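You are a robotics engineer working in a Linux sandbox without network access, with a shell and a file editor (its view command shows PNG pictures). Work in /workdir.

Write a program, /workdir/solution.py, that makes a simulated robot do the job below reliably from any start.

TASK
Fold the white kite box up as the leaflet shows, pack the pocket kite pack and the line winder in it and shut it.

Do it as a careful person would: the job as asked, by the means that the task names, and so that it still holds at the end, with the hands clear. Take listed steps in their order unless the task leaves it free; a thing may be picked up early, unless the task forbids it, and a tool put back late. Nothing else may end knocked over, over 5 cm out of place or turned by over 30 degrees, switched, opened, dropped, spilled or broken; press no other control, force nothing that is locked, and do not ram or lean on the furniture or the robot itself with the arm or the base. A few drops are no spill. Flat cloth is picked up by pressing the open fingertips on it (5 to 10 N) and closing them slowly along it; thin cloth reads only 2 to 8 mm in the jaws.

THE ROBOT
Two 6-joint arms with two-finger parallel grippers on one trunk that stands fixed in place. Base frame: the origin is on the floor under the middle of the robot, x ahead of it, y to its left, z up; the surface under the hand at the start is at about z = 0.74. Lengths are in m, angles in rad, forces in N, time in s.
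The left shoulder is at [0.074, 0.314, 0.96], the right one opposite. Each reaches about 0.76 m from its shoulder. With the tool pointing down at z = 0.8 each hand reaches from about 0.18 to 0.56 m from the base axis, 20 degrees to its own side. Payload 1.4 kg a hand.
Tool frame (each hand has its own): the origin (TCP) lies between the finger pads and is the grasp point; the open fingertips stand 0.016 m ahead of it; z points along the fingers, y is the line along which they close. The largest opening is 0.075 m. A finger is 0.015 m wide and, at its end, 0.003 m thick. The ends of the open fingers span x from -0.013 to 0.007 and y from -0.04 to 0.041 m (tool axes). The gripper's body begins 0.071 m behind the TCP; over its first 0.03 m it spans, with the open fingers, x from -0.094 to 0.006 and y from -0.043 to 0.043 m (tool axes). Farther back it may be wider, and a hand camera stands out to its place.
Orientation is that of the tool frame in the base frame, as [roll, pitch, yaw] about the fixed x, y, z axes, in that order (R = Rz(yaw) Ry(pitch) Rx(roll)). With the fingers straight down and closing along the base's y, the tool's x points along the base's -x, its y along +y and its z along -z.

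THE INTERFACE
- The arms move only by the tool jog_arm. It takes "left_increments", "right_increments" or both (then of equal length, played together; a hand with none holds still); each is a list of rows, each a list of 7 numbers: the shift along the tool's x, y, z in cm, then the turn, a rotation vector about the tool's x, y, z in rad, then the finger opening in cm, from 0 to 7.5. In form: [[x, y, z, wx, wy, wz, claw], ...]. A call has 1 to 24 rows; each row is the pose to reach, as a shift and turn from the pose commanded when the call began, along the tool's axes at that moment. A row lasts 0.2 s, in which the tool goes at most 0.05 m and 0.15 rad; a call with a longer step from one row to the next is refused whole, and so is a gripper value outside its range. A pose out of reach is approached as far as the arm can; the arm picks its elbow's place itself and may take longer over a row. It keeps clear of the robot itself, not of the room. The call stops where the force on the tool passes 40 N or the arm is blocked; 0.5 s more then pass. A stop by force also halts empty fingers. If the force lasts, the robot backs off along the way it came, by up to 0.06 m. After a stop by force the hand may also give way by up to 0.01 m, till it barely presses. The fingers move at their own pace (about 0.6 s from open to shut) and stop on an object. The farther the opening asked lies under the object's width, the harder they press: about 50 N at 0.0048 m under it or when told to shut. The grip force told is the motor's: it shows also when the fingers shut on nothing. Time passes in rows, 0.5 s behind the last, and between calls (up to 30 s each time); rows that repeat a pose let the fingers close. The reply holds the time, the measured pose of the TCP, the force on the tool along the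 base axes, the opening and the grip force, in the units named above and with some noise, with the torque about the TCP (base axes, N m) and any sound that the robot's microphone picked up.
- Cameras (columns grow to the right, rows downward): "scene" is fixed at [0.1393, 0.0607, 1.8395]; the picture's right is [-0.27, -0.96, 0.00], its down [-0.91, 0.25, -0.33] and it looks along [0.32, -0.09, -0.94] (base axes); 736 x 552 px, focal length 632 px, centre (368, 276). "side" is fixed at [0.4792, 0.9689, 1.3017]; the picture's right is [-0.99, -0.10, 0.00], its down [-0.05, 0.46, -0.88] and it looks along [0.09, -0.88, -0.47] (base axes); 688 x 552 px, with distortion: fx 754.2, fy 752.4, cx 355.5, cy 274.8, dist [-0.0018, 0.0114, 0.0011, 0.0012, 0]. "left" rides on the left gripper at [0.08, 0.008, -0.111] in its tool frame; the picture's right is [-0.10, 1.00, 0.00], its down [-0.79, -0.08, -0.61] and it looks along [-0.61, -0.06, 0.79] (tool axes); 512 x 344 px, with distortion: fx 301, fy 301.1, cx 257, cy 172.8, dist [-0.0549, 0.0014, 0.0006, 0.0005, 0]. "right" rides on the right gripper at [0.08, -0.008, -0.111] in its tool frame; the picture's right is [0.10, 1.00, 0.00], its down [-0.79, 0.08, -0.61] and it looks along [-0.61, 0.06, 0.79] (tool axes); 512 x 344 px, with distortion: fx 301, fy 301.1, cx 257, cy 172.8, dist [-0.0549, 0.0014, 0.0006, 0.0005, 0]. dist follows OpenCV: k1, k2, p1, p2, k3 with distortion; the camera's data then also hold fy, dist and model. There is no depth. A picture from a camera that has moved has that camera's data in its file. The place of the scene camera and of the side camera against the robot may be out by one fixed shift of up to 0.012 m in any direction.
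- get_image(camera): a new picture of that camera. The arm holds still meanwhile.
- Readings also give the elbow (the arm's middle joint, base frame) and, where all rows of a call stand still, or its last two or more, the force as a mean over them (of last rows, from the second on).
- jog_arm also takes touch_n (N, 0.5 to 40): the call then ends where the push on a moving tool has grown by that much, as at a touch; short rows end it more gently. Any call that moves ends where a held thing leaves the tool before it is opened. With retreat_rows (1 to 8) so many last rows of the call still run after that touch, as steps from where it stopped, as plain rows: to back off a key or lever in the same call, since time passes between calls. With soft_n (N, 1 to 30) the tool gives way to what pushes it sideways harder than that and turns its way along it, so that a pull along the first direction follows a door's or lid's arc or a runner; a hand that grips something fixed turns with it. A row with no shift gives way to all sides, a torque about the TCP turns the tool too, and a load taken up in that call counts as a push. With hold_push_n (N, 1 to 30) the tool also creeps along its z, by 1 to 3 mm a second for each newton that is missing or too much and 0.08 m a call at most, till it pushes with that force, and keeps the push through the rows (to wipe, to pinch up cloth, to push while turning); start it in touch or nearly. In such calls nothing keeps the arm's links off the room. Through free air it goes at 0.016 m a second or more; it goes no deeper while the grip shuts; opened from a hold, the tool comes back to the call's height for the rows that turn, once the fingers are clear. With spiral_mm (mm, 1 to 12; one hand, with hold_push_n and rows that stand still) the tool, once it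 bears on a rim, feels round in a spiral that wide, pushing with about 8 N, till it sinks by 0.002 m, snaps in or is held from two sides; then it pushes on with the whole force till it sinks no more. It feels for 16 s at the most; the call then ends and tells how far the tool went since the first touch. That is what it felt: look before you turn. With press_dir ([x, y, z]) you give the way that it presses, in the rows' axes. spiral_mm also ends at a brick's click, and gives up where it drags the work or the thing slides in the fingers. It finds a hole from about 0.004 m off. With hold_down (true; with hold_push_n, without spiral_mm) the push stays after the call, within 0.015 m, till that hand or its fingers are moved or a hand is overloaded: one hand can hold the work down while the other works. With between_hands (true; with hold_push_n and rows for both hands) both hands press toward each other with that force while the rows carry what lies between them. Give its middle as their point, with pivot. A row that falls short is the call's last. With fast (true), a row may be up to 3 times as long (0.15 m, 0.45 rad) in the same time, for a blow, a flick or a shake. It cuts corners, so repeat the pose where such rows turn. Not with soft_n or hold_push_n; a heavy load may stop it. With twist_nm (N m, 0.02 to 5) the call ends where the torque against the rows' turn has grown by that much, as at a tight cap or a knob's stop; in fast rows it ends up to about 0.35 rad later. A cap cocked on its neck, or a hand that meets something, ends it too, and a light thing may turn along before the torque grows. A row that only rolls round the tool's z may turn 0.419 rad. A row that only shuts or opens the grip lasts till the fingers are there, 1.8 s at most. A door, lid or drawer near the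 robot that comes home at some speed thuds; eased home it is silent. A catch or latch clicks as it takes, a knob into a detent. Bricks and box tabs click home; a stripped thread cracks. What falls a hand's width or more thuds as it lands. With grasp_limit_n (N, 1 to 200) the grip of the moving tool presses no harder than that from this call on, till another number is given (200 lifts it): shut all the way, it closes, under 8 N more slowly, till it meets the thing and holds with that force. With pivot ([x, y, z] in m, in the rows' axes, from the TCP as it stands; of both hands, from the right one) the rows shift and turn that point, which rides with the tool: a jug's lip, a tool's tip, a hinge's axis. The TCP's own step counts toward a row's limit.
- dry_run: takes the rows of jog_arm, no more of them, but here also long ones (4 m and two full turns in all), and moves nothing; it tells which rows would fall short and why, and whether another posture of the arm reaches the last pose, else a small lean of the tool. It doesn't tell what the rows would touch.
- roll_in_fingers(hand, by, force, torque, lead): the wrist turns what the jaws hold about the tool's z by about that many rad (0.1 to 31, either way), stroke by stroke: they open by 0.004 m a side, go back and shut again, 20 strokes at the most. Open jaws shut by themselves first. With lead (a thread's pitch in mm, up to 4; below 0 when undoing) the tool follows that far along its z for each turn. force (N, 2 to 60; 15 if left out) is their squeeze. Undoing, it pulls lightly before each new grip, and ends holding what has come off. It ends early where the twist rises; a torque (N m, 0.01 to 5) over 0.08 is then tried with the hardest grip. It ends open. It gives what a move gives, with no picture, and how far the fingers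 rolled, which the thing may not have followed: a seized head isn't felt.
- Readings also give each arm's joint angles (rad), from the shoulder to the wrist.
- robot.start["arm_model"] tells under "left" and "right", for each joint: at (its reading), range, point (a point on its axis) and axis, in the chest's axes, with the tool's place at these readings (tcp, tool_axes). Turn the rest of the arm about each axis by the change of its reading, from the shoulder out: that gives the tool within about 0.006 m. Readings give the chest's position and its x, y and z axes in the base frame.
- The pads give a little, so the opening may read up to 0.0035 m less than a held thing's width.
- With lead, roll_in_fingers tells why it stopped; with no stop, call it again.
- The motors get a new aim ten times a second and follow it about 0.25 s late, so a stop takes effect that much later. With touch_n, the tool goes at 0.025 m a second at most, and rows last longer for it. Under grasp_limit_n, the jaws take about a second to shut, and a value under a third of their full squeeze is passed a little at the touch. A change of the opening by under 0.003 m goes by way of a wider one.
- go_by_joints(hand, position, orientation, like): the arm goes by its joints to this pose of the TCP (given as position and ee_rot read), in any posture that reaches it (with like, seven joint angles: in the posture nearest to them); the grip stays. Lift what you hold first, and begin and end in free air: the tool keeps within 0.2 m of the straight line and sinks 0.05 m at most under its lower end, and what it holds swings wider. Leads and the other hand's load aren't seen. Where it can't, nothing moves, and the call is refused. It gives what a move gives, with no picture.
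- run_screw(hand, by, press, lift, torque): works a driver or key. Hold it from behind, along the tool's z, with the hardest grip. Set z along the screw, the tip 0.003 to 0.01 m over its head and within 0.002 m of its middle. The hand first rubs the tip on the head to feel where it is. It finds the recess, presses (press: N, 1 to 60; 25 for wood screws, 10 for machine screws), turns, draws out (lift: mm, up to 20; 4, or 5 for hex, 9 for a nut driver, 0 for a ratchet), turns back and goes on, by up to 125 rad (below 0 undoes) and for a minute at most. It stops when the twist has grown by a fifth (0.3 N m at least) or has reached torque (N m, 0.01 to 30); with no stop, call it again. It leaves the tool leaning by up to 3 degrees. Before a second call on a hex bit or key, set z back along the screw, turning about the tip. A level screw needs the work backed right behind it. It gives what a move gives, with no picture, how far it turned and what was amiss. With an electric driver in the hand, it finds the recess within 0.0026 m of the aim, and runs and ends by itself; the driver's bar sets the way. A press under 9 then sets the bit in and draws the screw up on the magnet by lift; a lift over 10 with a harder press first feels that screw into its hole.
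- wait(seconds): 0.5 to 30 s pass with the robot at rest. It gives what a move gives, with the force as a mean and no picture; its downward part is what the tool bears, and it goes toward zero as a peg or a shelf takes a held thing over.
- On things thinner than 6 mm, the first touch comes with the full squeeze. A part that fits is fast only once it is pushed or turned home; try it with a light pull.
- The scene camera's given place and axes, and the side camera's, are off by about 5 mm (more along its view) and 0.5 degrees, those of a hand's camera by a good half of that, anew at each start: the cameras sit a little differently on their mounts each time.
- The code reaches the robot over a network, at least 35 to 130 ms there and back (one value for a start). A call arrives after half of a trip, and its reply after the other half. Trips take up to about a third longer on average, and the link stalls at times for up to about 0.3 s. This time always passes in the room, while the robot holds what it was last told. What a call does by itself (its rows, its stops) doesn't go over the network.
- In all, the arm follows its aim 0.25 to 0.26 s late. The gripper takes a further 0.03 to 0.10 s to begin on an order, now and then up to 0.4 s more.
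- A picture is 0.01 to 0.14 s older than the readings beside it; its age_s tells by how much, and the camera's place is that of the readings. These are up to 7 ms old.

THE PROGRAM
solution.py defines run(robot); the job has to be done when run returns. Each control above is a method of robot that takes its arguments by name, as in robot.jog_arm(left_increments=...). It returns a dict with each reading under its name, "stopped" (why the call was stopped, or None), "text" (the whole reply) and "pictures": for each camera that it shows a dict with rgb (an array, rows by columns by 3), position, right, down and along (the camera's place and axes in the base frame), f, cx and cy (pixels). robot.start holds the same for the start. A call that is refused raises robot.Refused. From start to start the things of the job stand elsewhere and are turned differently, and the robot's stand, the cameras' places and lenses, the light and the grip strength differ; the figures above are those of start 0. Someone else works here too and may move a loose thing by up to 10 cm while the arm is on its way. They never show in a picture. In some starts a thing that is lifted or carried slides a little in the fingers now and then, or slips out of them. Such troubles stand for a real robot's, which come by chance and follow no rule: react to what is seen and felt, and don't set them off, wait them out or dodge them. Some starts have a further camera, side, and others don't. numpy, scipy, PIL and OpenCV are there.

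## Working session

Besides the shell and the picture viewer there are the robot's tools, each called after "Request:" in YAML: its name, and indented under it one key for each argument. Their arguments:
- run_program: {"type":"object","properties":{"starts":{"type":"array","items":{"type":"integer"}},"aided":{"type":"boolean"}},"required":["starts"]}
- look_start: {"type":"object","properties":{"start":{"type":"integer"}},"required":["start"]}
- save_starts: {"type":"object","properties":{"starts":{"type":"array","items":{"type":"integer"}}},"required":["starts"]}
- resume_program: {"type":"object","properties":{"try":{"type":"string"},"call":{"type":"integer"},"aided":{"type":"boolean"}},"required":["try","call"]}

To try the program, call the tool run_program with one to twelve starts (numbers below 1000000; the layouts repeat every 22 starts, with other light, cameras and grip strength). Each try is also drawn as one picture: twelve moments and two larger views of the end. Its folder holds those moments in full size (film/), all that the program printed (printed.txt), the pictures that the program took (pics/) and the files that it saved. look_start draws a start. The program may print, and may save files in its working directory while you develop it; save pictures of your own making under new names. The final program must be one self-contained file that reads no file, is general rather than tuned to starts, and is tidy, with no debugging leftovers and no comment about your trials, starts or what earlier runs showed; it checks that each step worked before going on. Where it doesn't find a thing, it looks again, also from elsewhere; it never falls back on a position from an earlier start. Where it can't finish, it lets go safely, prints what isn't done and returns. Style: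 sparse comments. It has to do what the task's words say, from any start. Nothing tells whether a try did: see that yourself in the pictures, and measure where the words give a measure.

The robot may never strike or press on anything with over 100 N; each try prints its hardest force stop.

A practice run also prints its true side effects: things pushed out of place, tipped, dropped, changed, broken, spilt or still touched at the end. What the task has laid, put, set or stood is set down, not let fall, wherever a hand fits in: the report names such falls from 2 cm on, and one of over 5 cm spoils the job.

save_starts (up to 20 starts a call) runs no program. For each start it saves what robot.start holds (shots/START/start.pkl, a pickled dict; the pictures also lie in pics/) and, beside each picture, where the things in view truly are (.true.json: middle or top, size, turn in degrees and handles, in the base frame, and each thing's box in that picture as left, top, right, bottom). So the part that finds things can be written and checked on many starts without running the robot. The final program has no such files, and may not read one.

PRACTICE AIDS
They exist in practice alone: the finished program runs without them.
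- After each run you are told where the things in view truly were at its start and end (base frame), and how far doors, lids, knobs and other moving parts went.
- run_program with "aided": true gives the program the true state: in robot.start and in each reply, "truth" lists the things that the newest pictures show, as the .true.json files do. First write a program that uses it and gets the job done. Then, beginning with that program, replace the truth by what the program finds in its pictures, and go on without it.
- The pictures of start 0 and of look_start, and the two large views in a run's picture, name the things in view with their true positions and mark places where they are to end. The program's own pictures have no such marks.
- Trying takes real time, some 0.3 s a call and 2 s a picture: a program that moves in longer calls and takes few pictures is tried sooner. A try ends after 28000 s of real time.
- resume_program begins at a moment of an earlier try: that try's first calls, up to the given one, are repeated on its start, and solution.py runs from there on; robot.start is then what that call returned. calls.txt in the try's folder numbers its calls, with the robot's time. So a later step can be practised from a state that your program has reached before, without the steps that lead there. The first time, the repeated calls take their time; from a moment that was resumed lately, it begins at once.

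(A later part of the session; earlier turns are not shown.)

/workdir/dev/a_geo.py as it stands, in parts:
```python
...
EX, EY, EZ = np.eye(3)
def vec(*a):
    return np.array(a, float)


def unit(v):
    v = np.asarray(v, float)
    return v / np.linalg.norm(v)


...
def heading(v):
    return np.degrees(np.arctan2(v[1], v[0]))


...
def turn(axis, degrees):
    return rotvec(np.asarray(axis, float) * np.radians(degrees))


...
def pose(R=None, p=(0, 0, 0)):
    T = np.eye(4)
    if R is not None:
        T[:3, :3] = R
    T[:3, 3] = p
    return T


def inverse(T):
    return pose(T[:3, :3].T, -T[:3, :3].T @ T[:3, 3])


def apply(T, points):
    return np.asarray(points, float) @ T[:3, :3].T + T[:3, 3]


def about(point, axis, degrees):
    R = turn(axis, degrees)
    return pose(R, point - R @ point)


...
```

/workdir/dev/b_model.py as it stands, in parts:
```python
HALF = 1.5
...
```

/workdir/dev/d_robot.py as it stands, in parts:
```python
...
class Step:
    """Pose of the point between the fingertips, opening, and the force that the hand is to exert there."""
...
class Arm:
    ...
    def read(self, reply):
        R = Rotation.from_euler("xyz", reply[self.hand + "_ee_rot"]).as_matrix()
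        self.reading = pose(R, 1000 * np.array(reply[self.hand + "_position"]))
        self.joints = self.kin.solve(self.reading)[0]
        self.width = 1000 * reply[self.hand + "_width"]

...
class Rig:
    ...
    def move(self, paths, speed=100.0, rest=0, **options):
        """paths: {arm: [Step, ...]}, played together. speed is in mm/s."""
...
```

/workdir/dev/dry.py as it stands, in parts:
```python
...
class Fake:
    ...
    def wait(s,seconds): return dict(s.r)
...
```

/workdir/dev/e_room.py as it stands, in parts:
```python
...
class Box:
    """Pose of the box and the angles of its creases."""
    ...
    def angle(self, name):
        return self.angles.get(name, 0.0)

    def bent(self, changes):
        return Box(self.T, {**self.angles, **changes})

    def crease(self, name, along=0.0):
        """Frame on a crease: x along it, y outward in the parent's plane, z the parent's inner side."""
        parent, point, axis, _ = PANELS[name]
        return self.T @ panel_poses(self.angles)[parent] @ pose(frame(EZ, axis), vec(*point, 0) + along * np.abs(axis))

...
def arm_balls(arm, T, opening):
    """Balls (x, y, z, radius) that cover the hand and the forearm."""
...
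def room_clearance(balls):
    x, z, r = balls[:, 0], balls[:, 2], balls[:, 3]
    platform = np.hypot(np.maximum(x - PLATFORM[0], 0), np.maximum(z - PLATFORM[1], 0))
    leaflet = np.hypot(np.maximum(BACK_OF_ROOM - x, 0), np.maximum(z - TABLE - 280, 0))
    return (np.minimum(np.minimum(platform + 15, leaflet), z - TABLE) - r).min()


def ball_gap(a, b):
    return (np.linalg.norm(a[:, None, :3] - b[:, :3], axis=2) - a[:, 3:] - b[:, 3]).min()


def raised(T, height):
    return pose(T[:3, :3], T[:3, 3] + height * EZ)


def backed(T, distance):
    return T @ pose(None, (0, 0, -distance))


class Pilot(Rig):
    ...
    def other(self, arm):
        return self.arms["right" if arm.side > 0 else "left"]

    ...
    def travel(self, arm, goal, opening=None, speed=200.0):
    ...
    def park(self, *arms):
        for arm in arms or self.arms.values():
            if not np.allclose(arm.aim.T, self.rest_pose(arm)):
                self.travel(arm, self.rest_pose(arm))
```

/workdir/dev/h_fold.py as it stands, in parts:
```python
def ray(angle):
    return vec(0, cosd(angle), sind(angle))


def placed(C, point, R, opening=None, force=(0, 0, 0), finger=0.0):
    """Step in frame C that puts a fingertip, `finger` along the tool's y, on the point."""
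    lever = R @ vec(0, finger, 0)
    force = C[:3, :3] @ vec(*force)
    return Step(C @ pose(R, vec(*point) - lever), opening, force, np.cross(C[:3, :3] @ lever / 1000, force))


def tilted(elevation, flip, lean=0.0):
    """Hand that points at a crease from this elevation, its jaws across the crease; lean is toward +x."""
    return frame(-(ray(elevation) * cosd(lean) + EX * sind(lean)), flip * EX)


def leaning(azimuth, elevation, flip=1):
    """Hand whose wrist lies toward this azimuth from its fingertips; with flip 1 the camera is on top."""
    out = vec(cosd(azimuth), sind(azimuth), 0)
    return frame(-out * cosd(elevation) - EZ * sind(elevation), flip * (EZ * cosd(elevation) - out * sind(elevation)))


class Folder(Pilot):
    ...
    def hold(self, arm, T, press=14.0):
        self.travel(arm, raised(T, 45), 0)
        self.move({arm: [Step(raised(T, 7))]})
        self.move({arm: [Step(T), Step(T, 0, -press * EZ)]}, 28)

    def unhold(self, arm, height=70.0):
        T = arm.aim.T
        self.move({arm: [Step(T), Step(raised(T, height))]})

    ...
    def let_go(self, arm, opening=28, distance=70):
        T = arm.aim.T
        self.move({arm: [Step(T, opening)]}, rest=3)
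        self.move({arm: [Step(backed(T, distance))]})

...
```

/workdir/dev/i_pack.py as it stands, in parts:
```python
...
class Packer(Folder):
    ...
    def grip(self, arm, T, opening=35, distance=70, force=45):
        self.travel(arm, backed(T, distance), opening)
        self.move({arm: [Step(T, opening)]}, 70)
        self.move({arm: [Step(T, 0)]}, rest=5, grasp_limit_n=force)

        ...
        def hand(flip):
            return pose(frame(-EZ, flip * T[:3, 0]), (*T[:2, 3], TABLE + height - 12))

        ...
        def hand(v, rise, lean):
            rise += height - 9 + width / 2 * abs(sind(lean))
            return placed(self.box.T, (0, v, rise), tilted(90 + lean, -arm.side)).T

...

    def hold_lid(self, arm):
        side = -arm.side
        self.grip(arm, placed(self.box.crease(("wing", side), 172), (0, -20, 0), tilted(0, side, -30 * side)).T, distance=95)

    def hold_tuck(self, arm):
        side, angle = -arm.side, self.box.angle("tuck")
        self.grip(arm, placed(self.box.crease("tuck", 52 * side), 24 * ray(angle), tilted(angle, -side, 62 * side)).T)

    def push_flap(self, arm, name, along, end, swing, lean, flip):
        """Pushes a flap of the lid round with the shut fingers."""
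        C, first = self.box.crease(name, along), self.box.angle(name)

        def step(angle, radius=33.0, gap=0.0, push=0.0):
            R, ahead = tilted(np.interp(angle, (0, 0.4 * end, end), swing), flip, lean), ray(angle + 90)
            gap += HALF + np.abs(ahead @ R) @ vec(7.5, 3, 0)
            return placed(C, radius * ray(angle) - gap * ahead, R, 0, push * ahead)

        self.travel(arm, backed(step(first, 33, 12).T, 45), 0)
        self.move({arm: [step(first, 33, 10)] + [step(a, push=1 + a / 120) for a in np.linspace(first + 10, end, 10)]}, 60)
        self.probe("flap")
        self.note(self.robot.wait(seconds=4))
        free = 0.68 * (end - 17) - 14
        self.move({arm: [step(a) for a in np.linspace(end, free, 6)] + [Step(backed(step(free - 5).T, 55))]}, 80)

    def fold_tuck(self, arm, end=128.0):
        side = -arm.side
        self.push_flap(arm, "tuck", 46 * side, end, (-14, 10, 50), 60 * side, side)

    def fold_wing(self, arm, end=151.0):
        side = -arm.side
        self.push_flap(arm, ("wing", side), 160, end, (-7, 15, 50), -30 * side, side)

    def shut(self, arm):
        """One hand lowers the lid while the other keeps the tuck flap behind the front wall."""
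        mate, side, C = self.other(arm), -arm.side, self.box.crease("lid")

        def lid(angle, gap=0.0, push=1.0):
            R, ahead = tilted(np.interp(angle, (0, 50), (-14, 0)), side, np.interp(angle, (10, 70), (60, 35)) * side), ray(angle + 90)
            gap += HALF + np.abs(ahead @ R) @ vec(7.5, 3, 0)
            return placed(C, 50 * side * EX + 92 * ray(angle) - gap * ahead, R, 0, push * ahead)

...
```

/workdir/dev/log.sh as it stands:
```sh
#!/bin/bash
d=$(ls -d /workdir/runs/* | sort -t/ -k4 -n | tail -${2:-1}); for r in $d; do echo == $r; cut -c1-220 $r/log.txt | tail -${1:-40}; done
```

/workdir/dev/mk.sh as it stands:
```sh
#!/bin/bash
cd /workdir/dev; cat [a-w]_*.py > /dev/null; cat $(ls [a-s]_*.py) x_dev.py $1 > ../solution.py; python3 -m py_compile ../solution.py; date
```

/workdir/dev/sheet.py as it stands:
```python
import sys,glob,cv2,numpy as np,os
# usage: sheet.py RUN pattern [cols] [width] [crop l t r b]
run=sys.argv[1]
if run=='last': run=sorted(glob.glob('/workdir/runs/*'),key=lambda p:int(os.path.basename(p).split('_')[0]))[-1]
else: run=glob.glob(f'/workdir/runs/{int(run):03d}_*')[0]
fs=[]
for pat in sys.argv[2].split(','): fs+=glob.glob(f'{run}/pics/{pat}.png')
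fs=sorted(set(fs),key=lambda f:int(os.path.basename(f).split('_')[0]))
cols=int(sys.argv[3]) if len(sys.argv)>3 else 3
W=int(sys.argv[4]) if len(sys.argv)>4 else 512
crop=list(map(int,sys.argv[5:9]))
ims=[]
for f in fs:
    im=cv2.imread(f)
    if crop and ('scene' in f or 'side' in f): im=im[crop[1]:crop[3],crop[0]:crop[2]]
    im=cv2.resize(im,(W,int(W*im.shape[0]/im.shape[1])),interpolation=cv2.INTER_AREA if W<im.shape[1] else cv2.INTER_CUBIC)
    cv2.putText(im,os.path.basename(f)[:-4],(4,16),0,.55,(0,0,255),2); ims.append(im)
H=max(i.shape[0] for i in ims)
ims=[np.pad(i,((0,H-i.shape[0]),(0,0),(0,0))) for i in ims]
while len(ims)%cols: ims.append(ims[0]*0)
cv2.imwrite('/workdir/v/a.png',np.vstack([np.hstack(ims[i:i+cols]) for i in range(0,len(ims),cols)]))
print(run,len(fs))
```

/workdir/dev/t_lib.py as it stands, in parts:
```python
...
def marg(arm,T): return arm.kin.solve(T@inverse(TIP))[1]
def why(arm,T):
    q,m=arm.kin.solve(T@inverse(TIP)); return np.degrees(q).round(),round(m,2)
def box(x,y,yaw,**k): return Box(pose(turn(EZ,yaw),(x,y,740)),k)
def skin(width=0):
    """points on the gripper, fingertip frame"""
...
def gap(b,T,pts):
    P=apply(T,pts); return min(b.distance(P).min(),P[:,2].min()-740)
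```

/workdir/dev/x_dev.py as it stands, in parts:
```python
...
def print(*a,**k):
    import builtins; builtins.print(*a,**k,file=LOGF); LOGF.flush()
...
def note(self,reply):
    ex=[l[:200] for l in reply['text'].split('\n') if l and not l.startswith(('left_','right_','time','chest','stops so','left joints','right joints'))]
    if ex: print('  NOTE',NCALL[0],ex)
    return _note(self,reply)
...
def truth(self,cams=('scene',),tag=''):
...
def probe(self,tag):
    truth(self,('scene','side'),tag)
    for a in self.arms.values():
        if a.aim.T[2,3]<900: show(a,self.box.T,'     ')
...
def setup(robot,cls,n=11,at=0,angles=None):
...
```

```bash
cd /workdir && python3 - <<'EOF'
import re
p='dev/i_pack.py'; s=open(p).read()
s=s.replace('''    def hold_tuck(self, arm):''','''    def turn_lid(self, arm, angle):
        """Turns the lid about its crease with the hand that holds it."""
        C, T, by = self.box.crease("lid"), arm.aim.T, angle - self.box.angle("lid")
        self.move({arm: [Step(about(C[:3, 3], C[:3, 0], a) @ T) for a in np.linspace(0, by, 4)[1:]]}, 50)
        self.box.angles["lid"] = angle

    def hold_tuck(self, arm):''')
s=s.replace('(-14, 10, 50), 60 * side, side)','(-14, 10, 46), 56 * side, side)')
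open(p,'w').write(s)
EOF
cat > dev/e1.py <<'EOF'
ERECT={'front':86,'back':88,**{(k,s):90 for k in ('front ear','back ear','outer','top','inner') for s in (1,-1)}}
def run(robot):
    job,L,R=setup(robot,Packer,at=417,angles=ERECT)
    job.things={}
    job.hold_lid(L); job.probe('held'); job.turn_lid(L,14); job.fold_tuck(R); job.probe('tuck'); job.box.angles.setdefault('tuck',75); job.turn_lid(L,0); job.fold_wing(R); job.probe('wing'); job.let_go(L,35,95); truth(job,('scene','side'))
    job.hold_tuck(R); job.fold_wing(L); job.let_go(R,30); job.park(); job.probe('flaps')
EOF
dev/mk.sh e1.py; python3 dev/dry.py 403 11 -89
```

```text
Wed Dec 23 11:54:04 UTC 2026
421  [403, 11] -89 front=86 back=88 fe+=90 be+=90 o+=90 t+=90 i+=90 fe-=90 be-=90 o-=90 t-=90 i-=90
427 held [403, 11] -89 
432 flap [403, 11] -89 lid=14
436 tuck [403, 11] -89 
441 flap [403, 11] -89 lid=0 tuck=75
445 wing [403, 11] -89 
449  [403, 11] -89 
456 flap [403, 11] -89 
465 flaps [403, 11] -89 
 cpu 1.6
```

Request:
resume_program:
  try: "047_start11"
  call: 417
  aided: true

```text
start 11: the program ran to its end; ended at 785 s after 48 calls; force stops 0; side effects: none; picture: runs/048_start11/film.png
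truly, at the start (base frame, m): white kite box middle [0.427, 0.127, 0.741], turned -88.0 degrees; pocket kite pack middle [0.482, 0.465, 0.749], turned -140.0 degrees; white kite box inside top [0.431, 0.127, 0.743], turned -88.0 degrees; line winder middle [0.51, -0.203, 0.748], turned 90.0 degrees; white kite box left inner wall middle [0.419, 0.315, 0.741], turned to 0.0 degrees (shut 90.0, open 0.0); white kite box left wall top middle [0.421, 0.282, 0.741], turned to 0.0 degrees (shut 90.0, open 0.0); white kite box left front ear middle [0.338, 0.238, 0.741], turned to -0.0 degrees (shut 90.0, open 0.0); white kite box left outer wall middle [0.422, 0.25, 0.741], turned to -0.0 degrees (shut 90.0, open 0.0); white kite box right inner wall middle [0.435, -0.061, 0.741], turned to 0.0 degrees (shut 90.0, open 0.0)
truly, at the end (base frame, m): white kite box middle [0.401, 0.012, 0.741], turned -90.0 degrees; pocket kite pack middle [0.427, 0.015, 0.752], turned 88.0 degrees; white kite box inside top [0.405, 0.012, 0.743], turned -90.0 degrees; line winder middle [0.375, 0.021, 0.751], turned -89.0 degrees; white kite box left lid wing middle [0.437, 0.096, 0.856], turned to 84.7 degrees (shut 90.0, open 0.0); white kite box left wall top middle [0.401, 0.102, 0.801], turned to 83.4 degrees (shut 90.0, open 0.0); white kite box right lid wing middle [0.438, -0.076, 0.856], turned to 75.6 degrees (shut 90.0, open 0.0); white kite box right wall top middle [0.401, -0.079, 0.801], turned to 82.5 degrees (shut 90.0, open 0.0); white kite box left front ear middle [0.366, 0.102, 0.772], turned to 89.5 degrees (shut 90.0, open 0.0); white kite box left outer wall middle [0.401, 0.105, 0.771], turned to 89.5 degrees (shut 90.0, open 0.0); white kite box right front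 ear middle [0.367, -0.079, 0.772], turned to 89.5 degrees (shut 90.0, open 0.0); white kite box left inner wall middle [0.401, 0.098, 0.772], turned to 95.8 degrees (shut 90.0, open 0.0); white kite box right outer wall middle [0.401, -0.082, 0.771], turned to 89.6 degrees (shut 90.0, open 0.0); white kite box right inner wall middle [0.401, -0.075, 0.772], turned to 96.8 degrees (shut 90.0, open 0.0); white kite box tuck flap middle [0.459, 0.012, 0.936], turned to -0.0 degrees (shut 90.0, open 0.0); white kite box lid middle [0.459, 0.012, 0.855], turned to 0.2 degrees (shut 90.0, open 0.0)
truly, parts that move: white kite box left inner wall turns from 90 (shut) to 0 (open) degrees: 0 at the start, 0 to 95.8 on the way, 95.8 at the end; white kite box left wall top turns from 90 (shut) to 0 (open) degrees: 0 at the start, 0 to 83.4 on the way, 83.4 at the end; white kite box left front ear turns from 90 (shut) to 0 (open) degrees: -0 at the start, -0 to 89.5 on the way, 89.5 at the end; white kite box left outer wall turns from 90 (shut) to 0 (open) degrees: -0 at the start, -0 to 89.5 on the way, 89.5 at the end; white kite box right inner wall turns from 90 (shut) to 0 (open) degrees: 0 at the start, 0 to 96.9 on the way, 96.8 at the end; white kite box left lid wing turns from 90 (shut) to 0 (open) degrees: 0.1 at the start, 0 to 145.3 on the way, 84.7 at the end; white kite box right lid wing turns from 90 (shut) to 0 (open) degrees: -0.2 at the start, -0.2 to 131.6 on the way, 75.6 at the end; white kite box right wall top turns from 90 (shut) to 0 (open) degrees: 82.3 at the start, 82.3 to 82.5 on the way, 82.5 at the end
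```

```bash
cd /workdir && dev/log.sh 60
```

```text
== /workdir/runs/048_start11
421  [403, 11] -89 front=86 back=87 fe+=90 be+=90 o+=90 t+=82 i+=97 fe-=89 be-=90 o-=90 t-=83 i-=96
427 held [401, 12] -90 front=85
      l tip [-62.6  62.7 114.8] aim [-62.1  63.8 116.8] F [ 0.1  0.  -0. ] w 2.2
432 flap [395, 10] -92 lid=13 tuck=10
      l tip [-64.3  47.7 114.6] aim [-66.   53.2 116.1] F [ 0.1  0.1 -0.1] w 2.2
      r tip [ 43.   52.2 226.7] aim [ 43.4  18.5 148.3] F [-3.   0.3 -7.9] w 0.0
436 tuck [394, 7] -91 back=90 lid=11 tuck=0
      l tip [-64.6  48.2 115. ] aim [-68.1  55.3 116.1] F [-0.1  0.3 -0.1] w 2.2
441 flap [400, 14] -90 lid=-0 w+=132
      l tip [-62.8  57.7 114.8] aim [-59.9  61.4 115.3] F [ 0.5  0.9 -0.4] w 2.2
      r tip [ 68.   32.8 105.1] aim [ 63.6  29.4 105.2] F [-2.2  2.4 -0.8] w 0.0
445 wing [401, 14] -90 w+=76
      l tip [-62.9  57.4 115. ] aim [-59.9  60.4 115.3] F [ 0.2  0.4 -0.1] w 2.2
      r tip [150.8   1.2 131. ] aim [150.2   2.8 132.9] F [-0.3  0.8 -0. ] w 0.0
449  [401, 14] -90 
457 flap [401, 10] -90 w-=145
      l tip [-73.4  42.  102.3] aim [-59.9  37.1 105.4] F [ 4.   2.6 -1.1] w 0.0
465 flaps [401, 12] -90 w-=85
```

```bash
cd /workdir && ls runs/048_start11/pics | head -30; python3 dev/sheet.py last '*side.png,*scene.png' 5 330 2>&1 | tail -2
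```

```text
480_scene.json
480_scene.png
483_scene.json
483_scene.png
484_side.json
484_side.png
489_scene.json
489_scene.png
490_side.json
490_side.png
494_scene.json
494_scene.png
495_side.json
495_side.png
498_scene.json
498_scene.png
499_side.json
499_side.png
503_scene.json
503_scene.png
504_side.json
504_side.png
507_scene.json
507_scene.png
508_side.json
508_side.png
511_scene.json
511_scene.png
512_side.json
512_side.png
    H=max(i.shape[0] for i in ims)
ValueError: max() iterable argument is empty
```

```bash
cd /workdir && cat dev/sheet.py; python3 dev/sheet.py last '49[4589]_*,50[34]_*,51[9]_*,52*' 4 400 && echo ok
```

```text
import sys,glob,cv2,numpy as np,os
# usage: sheet.py RUN pattern [cols] [width] [crop l t r b]
run=sys.argv[1]
if run=='last': run=sorted(glob.glob('/workdir/runs/*'),key=lambda p:int(os.path.basename(p).split('_')[0]))[-1]
else: run=glob.glob(f'/workdir/runs/{int(run):03d}_*')[0]
fs=[]
for pat in sys.argv[2].split(','): fs+=glob.glob(f'{run}/pics/{pat}.png')
fs=sorted(set(fs),key=lambda f:int(os.path.basename(f).split('_')[0]))
cols=int(sys.argv[3]) if len(sys.argv)>3 else 3
W=int(sys.argv[4]) if len(sys.argv)>4 else 512
crop=list(map(int,sys.argv[5:9]))
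ims=[]
for f in fs:
    im=cv2.imread(f)
    if crop and ('scene' in f or 'side' in f): im=im[crop[1]:crop[3],crop[0]:crop[2]]
    im=cv2.resize(im,(W,int(W*im.shape[0]/im.shape[1])),interpolation=cv2.INTER_AREA if W<im.shape[1] else cv2.INTER_CUBIC)
    cv2.putText(im,os.path.basename(f)[:-4],(4,16),0,.55,(0,0,255),2); ims.append(im)
H=max(i.shape[0] for i in ims)
ims=[np.pad(i,((0,H-i.shape[0]),(0,0),(0,0))) for i in ims]
while len(ims)%cols: ims.append(ims[0]*0)
cv2.imwrite('/workdir/v/a.png',np.vstack([np.hstack(ims[i:i+cols]) for i in range(0,len(ims),cols)]))
print(run,len(fs))
/workdir/runs/048_start11 10
ok
```

View /workdir/v/a.png

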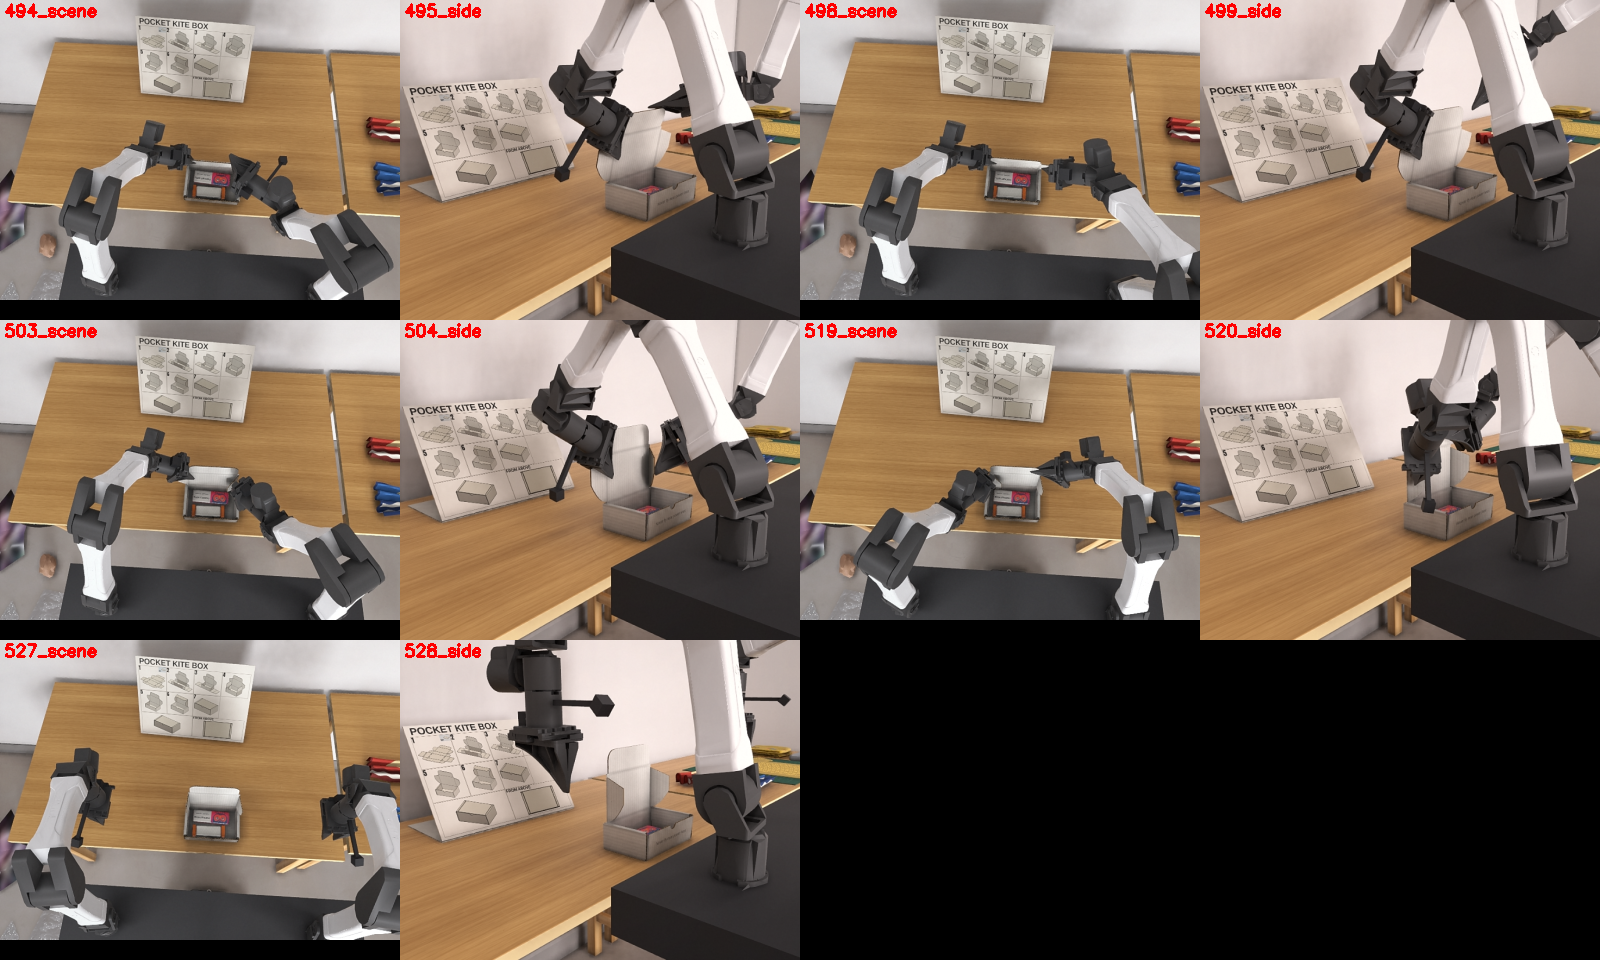

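```bash
cd /workdir && cat > /tmp/s1.py <<'EOF'
exec(open('/workdir/dev/t_lib.py').read())
ER={'front':86,'back':87,**{(k,s):90 for k in ('front ear','back ear','outer','top','inner') for s in (1,-1)}}
pts=skin(3)
for bx in (403,430):
  print('box x',bx)
  for lid in (-10,0,12):
    b=Box(pose(turn(EZ,-90),(bx,0,740)),{**ER,'lid':lid})
    H=placed(b.crease(("wing", -1), 172), (0, -20, 0), tilted(0, -1, 30)).T
    print(' lid',lid,'holder',why(L,H))
    for lean in (45,60,70,80):
      for flip in (1,-1):
        A=np.linspace(0,130,6)
        Ts=[placed(b.crease('tuck',50),27*ray(a),tilted(a,flip,lean)).T for a in A]
        Ts=[backed(Ts[0],55)]+Ts+[backed(Ts[3],55)]
        print('   ',lean,flip,[round(marg(R,T),2) for T in Ts],[int(gap(b.bent({'tuck':a}),T,pts[pts[:,2]<-40])) for T,a in zip(Ts[1:],A)],int(min(ball_gap(arm_balls(R,T,0),arm_balls(L,H,0)) for T in Ts)),int(min(room_clearance(arm_balls(R,T,0)) for T in Ts)))
EOF
python3 /tmp/s1.py | sed 's/np.float64//g; s/[()]//g'
```

```text
box x 403
 lid -10 holder array[ 13.,  45.,  80.,  45.,  30., -64.], 0.48
    45 1 [-0.34, 0.07, 0.89, 0.88, 0.53, -0.24, -0.76, 0.36] [14, 14, 14, 14, 14, -1] 115 15
    45 -1 [0.05, 0.21, 0.2, 0.25, 0.35, -0.12, -0.64, 0.39] [14, 14, 14, 14, 14, 5] 115 41
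    60 1 [0.12, 0.46, 0.61, 0.74, 0.54, -0.2, -0.66, 0.41] [14, 14, 14, 14, 14, 4] 115 32
    60 -1 [0.28, 0.17, 0.18, 0.25, 0.36, 0.01, -0.45, 0.44] [14, 14, 14, 14, 7, -1] 115 58
    70 1 [0.31, 0.33, 0.42, 0.52, 0.48, -0.13, -0.55, 0.45] [14, 14, 14, 14, 14, 3] 116 46
    70 -1 [0.31, 0.06, 0.11, 0.21, 0.34, 0.11, -0.29, 0.35] [15, 15, 13, 3, 0, 0] 116 64
    80 1 [0.14, 0.18, 0.25, 0.32, 0.36, -0.05, -0.37, 0.21] [14, 14, 14, 14, 14, 3] 116 63
    80 -1 [0.14, -0.31, -0.13, 0.07, 0.28, 0.21, -0.08, 0.16] [4, 8, 0, 0, 0, 0] 116 73
 lid 0 holder array[ 14.,  36.,  95.,  28.,  32., -63.], 0.53
    45 1 [0.3, 0.53, 0.95, 0.68, 0.28, -0.55, -0.92, 0.19] [14, 14, 14, 14, 14, -1] 115 -17
    45 -1 [0.31, 0.19, 0.2, 0.27, 0.29, -0.42, -0.84, 0.25] [14, 14, 14, 14, 14, 3] 115 16
    60 1 [0.5, 0.54, 0.67, 0.64, 0.21, -0.48, -0.82, 0.19] [14, 14, 14, 14, 14, 0] 115 4
    60 -1 [0.38, 0.15, 0.19, 0.28, 0.31, -0.24, -0.64, 0.31] [14, 14, 14, 14, 7, -1] 115 35
    70 1 [0.32, 0.37, 0.47, 0.57, 0.19, -0.38, -0.7, 0.2] [14, 14, 14, 14, 14, 3] 116 22
    70 -1 [0.31, 0.05, 0.13, 0.25, 0.34, -0.11, -0.48, 0.35] [15, 15, 13, 3, 0, 0] 116 44
    80 1 [0.15, 0.21, 0.29, 0.35, 0.17, -0.25, -0.51, 0.22] [14, 14, 14, 14, 14, 3] 116 46
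    80 -1 [0.14, -0.26, -0.07, 0.14, 0.3, 0.04, -0.23, 0.16] [4, 8, 0, 0, 0, 0] 116 55
 lid 12 holder array[ 15.,  28., 111.,   9.,  36., -63.], 0.58
    45 1 [0.71, 0.88, 0.83, 0.43, -0.23, -0.86, -1.05, -0.48] [14, 14, 14, 14, 13, -26] 115 -56
    45 -1 [0.3, 0.17, 0.21, 0.32, -0.15, -0.74, -1.03, -0.32] [14, 14, 14, 14, 14, -9] 115 -14
    60 1 [0.54, 0.61, 0.75, 0.42, -0.23, -0.77, -0.97, -0.4] [14, 14, 14, 14, 13, -1] 115 -29
    60 -1 [0.37, 0.15, 0.21, 0.33, -0.03, -0.53, -0.86, -0.13] [14, 14, 14, 14, 7, -1] 115 8
    70 1 [0.35, 0.42, 0.53, 0.46, -0.18, -0.65, -0.86, -0.29] [14, 14, 14, 14, 14, 3] 116 -5
    70 -1 [0.32, 0.06, 0.17, 0.31, 0.05, -0.37, -0.69, -0.01] [15, 15, 13, 3, 0, 0] 116 19
    80 1 [0.16, 0.26, 0.33, 0.37, -0.12, -0.47, -0.66, -0.16] [14, 14, 14, 14, 14, 3] 116 23
    80 -1 [0.15, -0.2, 0.01, 0.24, 0.13, -0.16, -0.42, 0.11] [4, 8, 0, 0, 0, 0] 116 33
box x 430
 lid -10 holder array[ 12.,  52.,  67.,  52.,  30., -65.], 0.48
    45 1 [-0.54, -0.38, 0.87, 0.86, 0.63, -0.15, -0.67, 0.45] [14, 14, 14, 14, 14, -1] 115 15
    45 -1 [-0.2, 0.18, 0.22, 0.26, 0.36, -0.04, -0.55, 0.4] [14, 14, 14, 14, 14, 5] 115 40
    60 1 [-0.27, 0.26, 0.6, 0.72, 0.6, -0.11, -0.57, 0.51] [14, 14, 14, 14, 14, 4] 115 32
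    60 -1 [0.16, 0.19, 0.2, 0.26, 0.37, 0.09, -0.36, 0.44] [14, 14, 14, 14, 7, -1] 115 58
    70 1 [0.16, 0.32, 0.41, 0.5, 0.55, -0.05, -0.46, 0.44] [14, 14, 14, 14, 14, 3] 116 45
    70 -1 [0.31, 0.08, 0.13, 0.22, 0.35, 0.19, -0.21, 0.34] [15, 15, 13, 3, 0, 0] 116 64
    80 1 [0.14, 0.18, 0.24, 0.3, 0.34, 0.03, -0.29, 0.2] [14, 14, 14, 14, 14, 3] 116 63
    80 -1 [0.14, -0.27, -0.1, 0.09, 0.28, 0.28, -0.0, 0.16] [4, 8, 0, 0, 0, 0] 116 73
 lid 0 holder array[ 13.,  42.,  86.,  33.,  32., -64.], 0.52
    45 1 [0.18, 0.42, 0.93, 0.78, 0.33, -0.46, -0.83, 0.28] [14, 14, 14, 14, 14, -1] 115 -18
    45 -1 [0.33, 0.2, 0.22, 0.29, 0.35, -0.32, -0.74, 0.31] [14, 14, 14, 14, 14, 3] 115 15
    60 1 [0.42, 0.53, 0.66, 0.75, 0.28, -0.38, -0.73, 0.25] [14, 14, 14, 14, 14, 0] 115 3
    60 -1 [0.38, 0.17, 0.21, 0.29, 0.39, -0.15, -0.55, 0.38] [14, 14, 14, 14, 7, -1] 115 35
    70 1 [0.32, 0.36, 0.46, 0.55, 0.27, -0.29, -0.61, 0.27] [14, 14, 14, 14, 14, 3] 116 22
    70 -1 [0.31, 0.08, 0.15, 0.26, 0.4, -0.03, -0.39, 0.35] [15, 15, 13, 3, 0, 0] 116 44
    80 1 [0.15, 0.21, 0.27, 0.33, 0.25, -0.16, -0.43, 0.21] [14, 14, 14, 14, 14, 3] 116 45
    80 -1 [0.14, -0.23, -0.05, 0.16, 0.29, 0.12, -0.16, 0.16] [4, 8, 0, 0, 0, 0] 116 55
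 lid 12 holder array[ 14.,  33., 103.,  13.,  35., -65.], 0.58
    45 1 [0.66, 0.85, 0.91, 0.52, -0.15, -0.76, -0.96, -0.36] [14, 14, 14, 14, 13, -26] 115 -57
    45 -1 [0.31, 0.19, 0.23, 0.33, -0.06, -0.63, -0.94, -0.21] [14, 14, 14, 14, 14, -9] 115 -14
    60 1 [0.54, 0.59, 0.73, 0.53, -0.13, -0.66, -0.88, -0.28] [14, 14, 14, 14, 13, -1] 115 -30
    60 -1 [0.38, 0.17, 0.23, 0.34, 0.05, -0.44, -0.77, -0.04] [14, 14, 14, 14, 7, -1] 115 8
    70 1 [0.35, 0.41, 0.52, 0.56, -0.09, -0.55, -0.77, -0.18] [14, 14, 14, 14, 14, 3] 116 -7
    70 -1 [0.32, 0.08, 0.18, 0.32, 0.13, -0.28, -0.6, 0.08] [15, 15, 13, 3, 0, 0] 116 19
    80 1 [0.16, 0.25, 0.31, 0.37, -0.03, -0.38, -0.57, -0.07] [14, 14, 14, 14, 14, 3] 116 22
    80 -1 [0.14, -0.17, 0.03, 0.25, 0.22, -0.08, -0.34, 0.16] [4, 8, 0, 0, 0, 0] 116 33
```

```bash
cd /workdir && python3 - <<'EOF'
p='dev/i_pack.py'; s=open(p).read()
a=s.index('    def hold_lid'); 
s=s[:a]+'''    def hold_lid(self, arm):
        side = -arm.side
        self.grip(arm, placed(self.box.crease(("wing", side), 194), (0, -20, 0), tilted(0, side, -24 * side)).T, distance=95)

    def turn_lid(self, arm, angle):
        """Turns the lid about its crease with the hand that holds it."""
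        C, T, by = self.box.crease("lid"), arm.aim.T, angle - self.box.angle("lid")
        self.move({arm: [Step(about(C[:3, 3], C[:3, 0], a) @ T) for a in np.linspace(0, by, 6)[1:]]}, 50)
        self.box.angles["lid"] = angle

    def hold_tuck(self, arm):
        side, angle = -arm.side, self.box.angle("tuck")
        self.grip(arm, placed(self.box.crease("tuck", 52 * side), 24 * ray(angle), tilted(angle, -side, 62 * side)).T)

    def push_flap(self, arm, name, along, radius, end, swing, lean, flip):
        """Pushes a flap of the lid round with the shut fingers, against the other hand."""
        C, first, mate = self.box.crease(name, along), self.box.angle(name), self.other(arm)
        stiffness, held = (2.2 if name == "tuck" else 1.44) / radius, mate.aim.T

        def step(angle, gap=0.0, load=0.0):
            R, ahead = tilted(np.interp(angle, (0, 0.4 * end, end), swing), flip, lean), ray(angle + 90)
            gap += HALF + np.abs(ahead @ R) @ vec(7.5, 3, 0)
            return placed(C, radius * ray(angle) - gap * ahead, R, 0, load * stiffness * (30 + 0.4 * angle) * ahead)

        def both(steps):
            return {arm: steps, mate: [Step(held, 0, -0.7 * s.wrench[:3]) for s in steps]}

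        self.travel(arm, backed(step(first, 12).T, 45), 0)
        self.move(both([step(first, 10)] + [step(a, 0, 1) for a in np.linspace(first + 10, end, 10)]), 55, rest=2)
        self.probe("flap")
        last = step(end, 0, 1)
        ahead = unit(last.wrench[:3])
        for _ in range(3):
            short = (apply(mate.pose @ inverse(held), last.T[:3, 3]) - arm.pose[:3, 3]) @ ahead
            if short < 1.5 or np.linalg.norm(last.wrench[:3]) > 8:
                break
            last.wrench[:3] += min(0.15 * short + 0.4, 1.5) * ahead
            self.move(both([last]), 30, rest=2)
            self.probe(f"more {short:.1f}")
        self.note(self.robot.wait(seconds=3))
        free = 0.68 * (end - 17) - 14
        self.move(both([step(a) for a in np.linspace(end, free, 6)] + [Step(backed(step(free - 5).T, 55))]), 80)

    def fold_tuck(self, arm, end=136.0):
        side = -arm.side
        self.push_flap(arm, "tuck", 25 * side, 37, end, (-42, -28, -8), 30 * side, side)

    def fold_wing(self, arm, end=150.0):
        side = -arm.side
        self.push_flap(arm, ("wing", side), 166, 35, end, (-7, 15, 50), -30 * side, side)

    def hold_rim(self, arm):
        side = -arm.side
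        self.hold(arm, placed(self.box.T, (91 * side, -5, 64), leaning(90 - 90 * side, 58) @ turn(EZ, 0)).T, 13)

    def shut(self, arm):
        """One finger lowers the lid while the other folds the tuck flap in behind the front wall."""
        side, C = -arm.side, self.box.crease("lid", -8 * arm.side)

        def step(angle, fold=None, gap=0.0, press=1.2, radius=86.0):
            back = radius * ray(angle) + (HALF + gap) * ray(angle - 90)
            lean = np.interp(angle, (0, 50), (58, 14)) * side
            if fold is None:
                opening, R = 66, tilted(np.interp(angle, (0, 20, 50), (-14, -8, 5)), side, lean)
            else:
                span = 109.6 * ray(angle) + 27 * ray(angle + fold) + HALF * ray(angle + fold - 90) - back
                opening, R = np.linalg.norm(span), tilted(heading(span[1:]) - 90, side, lean)
            ahead = ray(angle + 90)
            back -= (np.abs(ahead @ R[:, 0]) * 7.5 + 3 * max(0, -side * ahead @ R[:, 1])) * ahead
            return placed(C, back, R, opening, press * ahead, side * opening / 2)

        return step
'''
open(p,'w').write(s)
EOF
cat > /tmp/s1.py <<'EOF'
exec(open('/workdir/dev/t_lib.py').read())
ER={'front':86,'back':87,**{(k,s):90 for k in ('front ear','back ear','outer','top','inner') for s in (1,-1)}}
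pts=skin(0)
def flap(b,name,along,end,swing,lean,flip):
    C=b.crease(name,along)
    def step(angle, radius=37.0, gap=0.0, push=0.0):
        R_, ahead = tilted(np.interp(angle, (0, 0.4 * end, end), swing), flip, lean), ray(angle + 90)
        gap += HALF + np.abs(ahead @ R_) @ vec(7.5, 3, 0)
        return placed(C, radius * ray(angle) - gap * ahead, R_, 0, push * ahead)
    return [backed(step(0,37,12).T,45)]+[step(a).T for a in np.linspace(0,end,6)]
for bx in (403,430):
  for lid in (42,):
    b=Box(pose(turn(EZ,-90),(bx,0,740)),{**ER,'lid':lid})
    H=placed(b.crease(("wing", -1), 194), (0, -20, 0), tilted(0, -1, 24)).T
    print(' lid',lid,'holder',why(L,H),gap(b,H,skin(3)[pts[:,2]<-75]))
    for lean,swing,flip in ((30,(-42,-28,-8),1),(40,(-42,-28,-8),1),(30,(-30,-20,-8),1),(30,(-42,-28,-8),-1)):
        Ts=flap(b,'tuck',25,136,swing,lean,flip)
        print('   ',lean,swing,flip,[round(marg(R,T),2) for T in Ts],[int(gap(b.bent({'tuck':a}),T,pts[pts[:,2]<-20])) for T,a in zip(Ts[1:],np.linspace(0,136,6))],int(min(ball_gap(arm_balls(R,T,0),arm_balls(L,H,0)) for T in Ts)),int(min(room_clearance(arm_balls(R,T,0)) for T in Ts)))
EOF
python3 /tmp/s1.py | sed 's/np.float64//g; s/[()]//g'
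```

```text
 lid 42 holder array[ 18.,  20., 145., -43.,  38., -67.], 0.53 16.259663251831707
    30 -42, -28, -8 1 [0.41, 0.62, 0.84, 1.05, 0.94, 0.84, 0.77] [9, 14, 17, 16, 13, 8] 88 106
    40 -42, -28, -8 1 [0.57, 0.79, 1.0, 0.95, 0.82, 0.72, 0.66] [8, 12, 14, 14, 11, 6] 88 106
    30 -30, -20, -8 1 [0.68, 0.87, 1.04, 0.96, 0.86, 0.8, 0.77] [6, 12, 16, 17, 13, 8] 88 106
    30 -42, -28, -8 -1 [0.08, 0.0, -0.02, -0.03, -0.03, -0.0, 0.04] [5, 8, 11, 10, 8, 4] 88 106
 lid 42 holder array[ 16.,  23., 138., -39.,  36., -68.], 0.6 16.259663251831707
    30 -42, -28, -8 1 [0.34, 0.56, 0.79, 1.02, 1.04, 0.93, 0.86] [9, 14, 17, 16, 13, 8] 88 106
    40 -42, -28, -8 1 [0.51, 0.73, 0.96, 1.05, 0.91, 0.81, 0.76] [8, 12, 14, 14, 11, 6] 88 106
    30 -30, -20, -8 1 [0.65, 0.83, 1.01, 1.05, 0.95, 0.89, 0.86] [6, 12, 16, 17, 13, 8] 88 106
    30 -42, -28, -8 -1 [0.11, 0.03, 0.01, 0.0, 0.01, 0.03, 0.07] [5, 8, 11, 10, 8, 4] 88 106
```

```bash
cd /workdir && python3 - <<'EOF'
p='dev/i_pack.py'; s=open(p).read()
a=s.index('    def hold_rim'); 
s=s[:a]+'''    def hold_rim(self, arm):
        side = -arm.side
        self.hold(arm, placed(self.box.T, (90.5 * side, -22, 65), leaning(90 - 90 * side, 58)).T, 13)

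    def shut(self, arm, fold=110.0):
        """One finger lowers the lid while the other folds the tuck flap in behind the front wall."""
        side, C, radius = -arm.side, self.box.crease("lid"), 87.0

        def step(angle, elevation, opening, gap=0.0, press=1.2):
            R, ahead = tilted(elevation, side, np.interp(angle, (0, 50), (56, 20)) * side), ray(angle + 90)
            gap += HALF + abs(ahead @ R[:, 0]) * 7.5
            point = np.interp(angle, (0, 50), (45, 15)) * side * EX + radius * ray(angle) - gap * ahead
            return placed(C, point, R, opening, press * ahead, -side * opening / 2)

        def astride(angle, fold):
            span = (109.6 - radius) * ray(0) + 26 * ray(fold) + 3 * (ray(fold - 90) + ray(90))
            return angle, angle + heading(span[1:]) - 90, np.linalg.norm(span)

        def run(*rows, speed=40, **options):
            steps = [step(*row) for a, b in zip(rows, rows[1:]) for row in np.linspace(a, b, 6)[1:]]
            self.move({arm: steps}, speed, rest=2, **options)

        first = self.box.angle("lid")
        self.travel(arm, backed(step(first, -14, 74, 14).T, 60), 74)
        self.move({arm: [step(first, -14, 74, 10, 0)]}, 70)
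        run((first, -14, 74), (50, -2, 74), speed=50)
        self.probe("lid")
        run((50, -2, 74), astride(52, 70), astride(54, fold), grasp_limit_n=40)
        self.probe("tuck")
        run(astride(54, fold), astride(72, fold), speed=25)
        self.probe("in")
        run(astride(72, fold), (74, 8, 44), (88, 0, 60), speed=30)
        self.probe("down")
        self.move({arm: [step(91, 0, 60, press=8)]}, 25)
        self.probe("pressed")
        self.note(self.robot.wait(seconds=6))
        self.move({arm: [step(90, 0, 60, press=0), Step(raised(step(90, 0, 60).T, 70))]}, 40)
'''
open(p,'w').write(s)
EOF
cat > dev/e1.py <<'EOF'
ERECT={'front':86,'back':88,**{(k,s):90 for k in ('front ear','back ear','outer','top','inner') for s in (1,-1)}}
def run(robot):
    job,L,R=setup(robot,Packer,at=417,angles=ERECT)
    job.things={}
    job.hold_lid(L); job.turn_lid(L,42); job.probe('held'); job.fold_tuck(R); job.probe('tuck'); job.box.angles.setdefault('tuck',75); job.park(R); job.turn_lid(L,0); job.fold_wing(R); job.probe('wing'); job.let_go(L,35,95); truth(job,('scene','side'))
    job.hold_tuck(R); job.fold_wing(L); job.let_go(R,30); job.park(); job.probe('flaps')
    job.hold_rim(L); job.shut(R); job.unhold(L); job.park(); job.probe('end'); job.robot.wait(seconds=20); job.probe('end')
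EOF
dev/mk.sh e1.py; python3 dev/dry.py 403 11 -89
```

```text
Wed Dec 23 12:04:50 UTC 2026
421  [403, 11] -89 front=86 back=88 fe+=90 be+=90 o+=90 t+=90 i+=90 fe-=90 be-=90 o-=90 t-=90 i-=90
428 held [403, 11] -89 lid=42
432 flap [403, 11] -89 
436 tuck [403, 11] -89 
444 flap [403, 11] -89 lid=0 tuck=75
448 wing [403, 11] -89 
452  [403, 11] -89 
460 flap [403, 11] -89 
469 flaps [403, 11] -89 
477 lid [403, 11] -89 
480 tuck [403, 11] -89 
483 in [403, 11] -89 
486 down [403, 11] -89 
489 pressed [403, 11] -89 
496 end [403, 11] -89 
499 end [403, 11] -89 
 cpu 2.9
```

Request:
resume_program:
  try: "047_start11"
  call: 417
  aided: true

```text
start 11: the program crashed; ended at 761 s after 38 calls; force stops 0; side effects: none; picture: runs/049_start11/film.png
truly, at the start (base frame, m): white kite box middle [0.427, 0.127, 0.741], turned -88.0 degrees; pocket kite pack middle [0.482, 0.465, 0.749], turned -140.0 degrees; white kite box inside top [0.431, 0.127, 0.743], turned -88.0 degrees; line winder middle [0.51, -0.203, 0.748], turned 90.0 degrees; white kite box left inner wall middle [0.419, 0.315, 0.741], turned to 0.0 degrees (shut 90.0, open 0.0); white kite box left wall top middle [0.421, 0.282, 0.741], turned to 0.0 degrees (shut 90.0, open 0.0); white kite box left front ear middle [0.338, 0.238, 0.741], turned to -0.0 degrees (shut 90.0, open 0.0); white kite box left outer wall middle [0.422, 0.25, 0.741], turned to -0.0 degrees (shut 90.0, open 0.0); white kite box right inner wall middle [0.435, -0.061, 0.741], turned to 0.0 degrees (shut 90.0, open 0.0)
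truly, at the end (base frame, m): white kite box middle [0.397, 0.012, 0.741], turned -97.0 degrees; pocket kite pack middle [0.428, 0.011, 0.752], turned 82.0 degrees; white kite box inside top [0.401, 0.011, 0.743], turned -97.0 degrees; line winder middle [0.375, 0.026, 0.751], turned -97.0 degrees; white kite box left lid wing middle [0.454, 0.109, 0.855], turned to -0.0 degrees (shut 90.0, open 0.0); white kite box right lid wing middle [0.429, -0.097, 0.855], turned to -1.3 degrees (shut 90.0, open 0.0); white kite box tuck flap middle [0.422, 0.009, 0.932], turned to 0.8 degrees (shut 90.0, open 0.0); white kite box lid middle [0.442, 0.006, 0.854], turned to 15.5 degrees (shut 90.0, open 0.0); white kite box right wall top middle [0.386, -0.078, 0.801], turned to 82.5 degrees (shut 90.0, open 0.0); white kite box left wall top middle [0.408, 0.101, 0.801], turned to 83.4 degrees (shut 90.0, open 0.0); white kite box left back ear middle [0.44, 0.097, 0.77], turned to 89.5 degrees (shut 90.0, open 0.0); white kite box left outer wall middle [0.409, 0.105, 0.771], turned to 89.5 degrees (shut 90.0, open 0.0); white kite box left inner wall middle [0.408, 0.097, 0.772], turned to 95.8 degrees (shut 90.0, open 0.0); white kite box right inner wall middle [0.386, -0.074, 0.772], turned to 96.8 degrees (shut 90.0, open 0.0); white kite box right outer wall middle [0.386, -0.081, 0.771], turned to 89.5 degrees (shut 90.0, open 0.0); white kite box right back ear middle [0.418, -0.082, 0.77], turned to 89.5 degrees (shut 90.0, open 0.0)
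truly, parts that move: white kite box left inner wall turns from 90 (shut) to 0 (open) degrees: 0 at the start, 0 to 95.8 on the way, 95.8 at the end; white kite box left wall top turns from 90 (shut) to 0 (open) degrees: 0 at the start, 0 to 83.4 on the way, 83.4 at the end; white kite box left front ear turns from 90 (shut) to 0 (open) degrees: -0 at the start, -0 to 89.5 on the way, 89.5 at the end; white kite box left outer wall turns from 90 (shut) to 0 (open) degrees: -0 at the start, -0 to 89.5 on the way, 89.5 at the end; white kite box right inner wall turns from 90 (shut) to 0 (open) degrees: 0 at the start, 0 to 96.8 on the way, 96.8 at the end; white kite box left lid wing turns from 90 (shut) to 0 (open) degrees: 0 at the start, 0 to 0 on the way, -0 at the end; white kite box right lid wing turns from 90 (shut) to 0 (open) degrees: -0.2 at the start, -1.4 to -0.2 on the way, -1.3 at the end; white kite box right wall top turns from 90 (shut) to 0 (open) degrees: 82.5 at the start, 82.5 to 82.5 on the way, 82.5 at the end
Traceback (most recent call last):
  File "solution.py", line 1114, in run
    job.hold_tuck(R); job.fold_wing(L); job.let_go(R,30); job.park(); job.probe('flaps')
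                      ~~~~~~~~~~~~~^^^
  File "solution.py", line 994, in fold_wing
    self.push_flap(arm, ("wing", side), 166, 35, end, (-7, 15, 50), -30 * side, side)
    ~~~~~~~~~~~~~~^^^^^^^^^^^^^^^^^^^^^^^^^^^^^^^^^^^^^^^^^^^^^^^^^^^^^^^^^^^^^^^^^^^
  File "solution.py", line 972, in push_flap
    self.travel(arm, backed(step(first, 12).T, 45), 0)
    ~~~~~~~~~~~^^^^^^^^^^^^^^^^^^^^^^^^^^^^^^^^^^^^^^^
  File "solution.py", line 599, in travel
    raise Trouble(f"a pose is out of the {arm.hand} hand's reach")
<run_path>.Trouble: a pose is out of the left hand's reach
```

```bash
cd /workdir && dev/log.sh 70
```

```text
== /workdir/runs/049_start11
421  [403, 11] -89 front=86 back=87 fe+=90 be+=90 o+=90 t+=82 i+=97 fe-=89 be-=90 o-=90 t-=83 i-=96
428 held [402, 11] -90 front=85 lid=41
      l tip [-61.2  10.5 122.8] aim [-62.2  10.4 121.5] F [-0.2 -0.2  0. ] w 2.2
432 flap [401, 10] -90 lid=44 tuck=4
      l tip [-60.2  10.2 122. ] aim [-63.2  11.4 121.5] F [-0.6 -2.2  0.4] w 2.2
      r tip [ 20.2  18.2 152.8] aim [ 24.  -17.3 110.3] F [-2.4  3.  -6. ] w 0.0
436 tuck [388, 2] -94 back=88 lid=41 tuck=2
      l tip [-63.9   9.  122.3] aim [-72.7  19.3 121.5] F [-0.1  0.8 -0.5] w 2.2
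444 flap tilt 8 tilt 8 [389, 5] -92 lid=7
      l tip [-60.2  68.9 140.5] aim [-67.2  70.5 132. ] F [-0.5 -1.7  0.3] w 2.2
      r tip [ 54.5  48.6 128.5] aim [ 58.8  34.3 111.6] F [-1.6  1.5 -0.5] w 0.0
448 wing tilt 9 tilt 9 [389, 5] -92 
      l tip [-62.3  69.7 139.9] aim [-67.2  70.5 132. ] F [-0.   0.3 -0.2] w 2.2
      r tip [147.7   4.8 137. ] aim [147.4   7.4 139.8] F [-0.3  1.2  0.1] w 0.0
452  [397, 12] -97 lid=16
out of reach right -0.1
  NOTE 454 ['right hand out of reach, approached as far as the arm can: row 3 (row 3: joint 6 at its end (1 is at the shoulder); short by 0.014 m and 0.017 rad)']
out of reach right -0.12
  NOTE 455 ['right hand out of reach, approached as far as the arm can: row 1 (row 1: joint 6 at its end (1 is at the shoulder); short by 0.016 m and 0.017 rad)']
```

```bash
cd /workdir && ls runs/049_start11/pics | grep png | tr '\n' ' '; python3 dev/sheet.py last '49[0-9]_side,49[0-9]_scene' 4 400 200 100 600 420 && echo ok
```

```text
481_scene.png 484_scene.png 485_side.png 491_scene.png 492_side.png 495_scene.png 496_side.png 499_scene.png 500_side.png 507_scene.png 508_side.png 511_scene.png 512_side.png 515_scene.png 516_side.png /workdir/runs/049_start11 5
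ok
```

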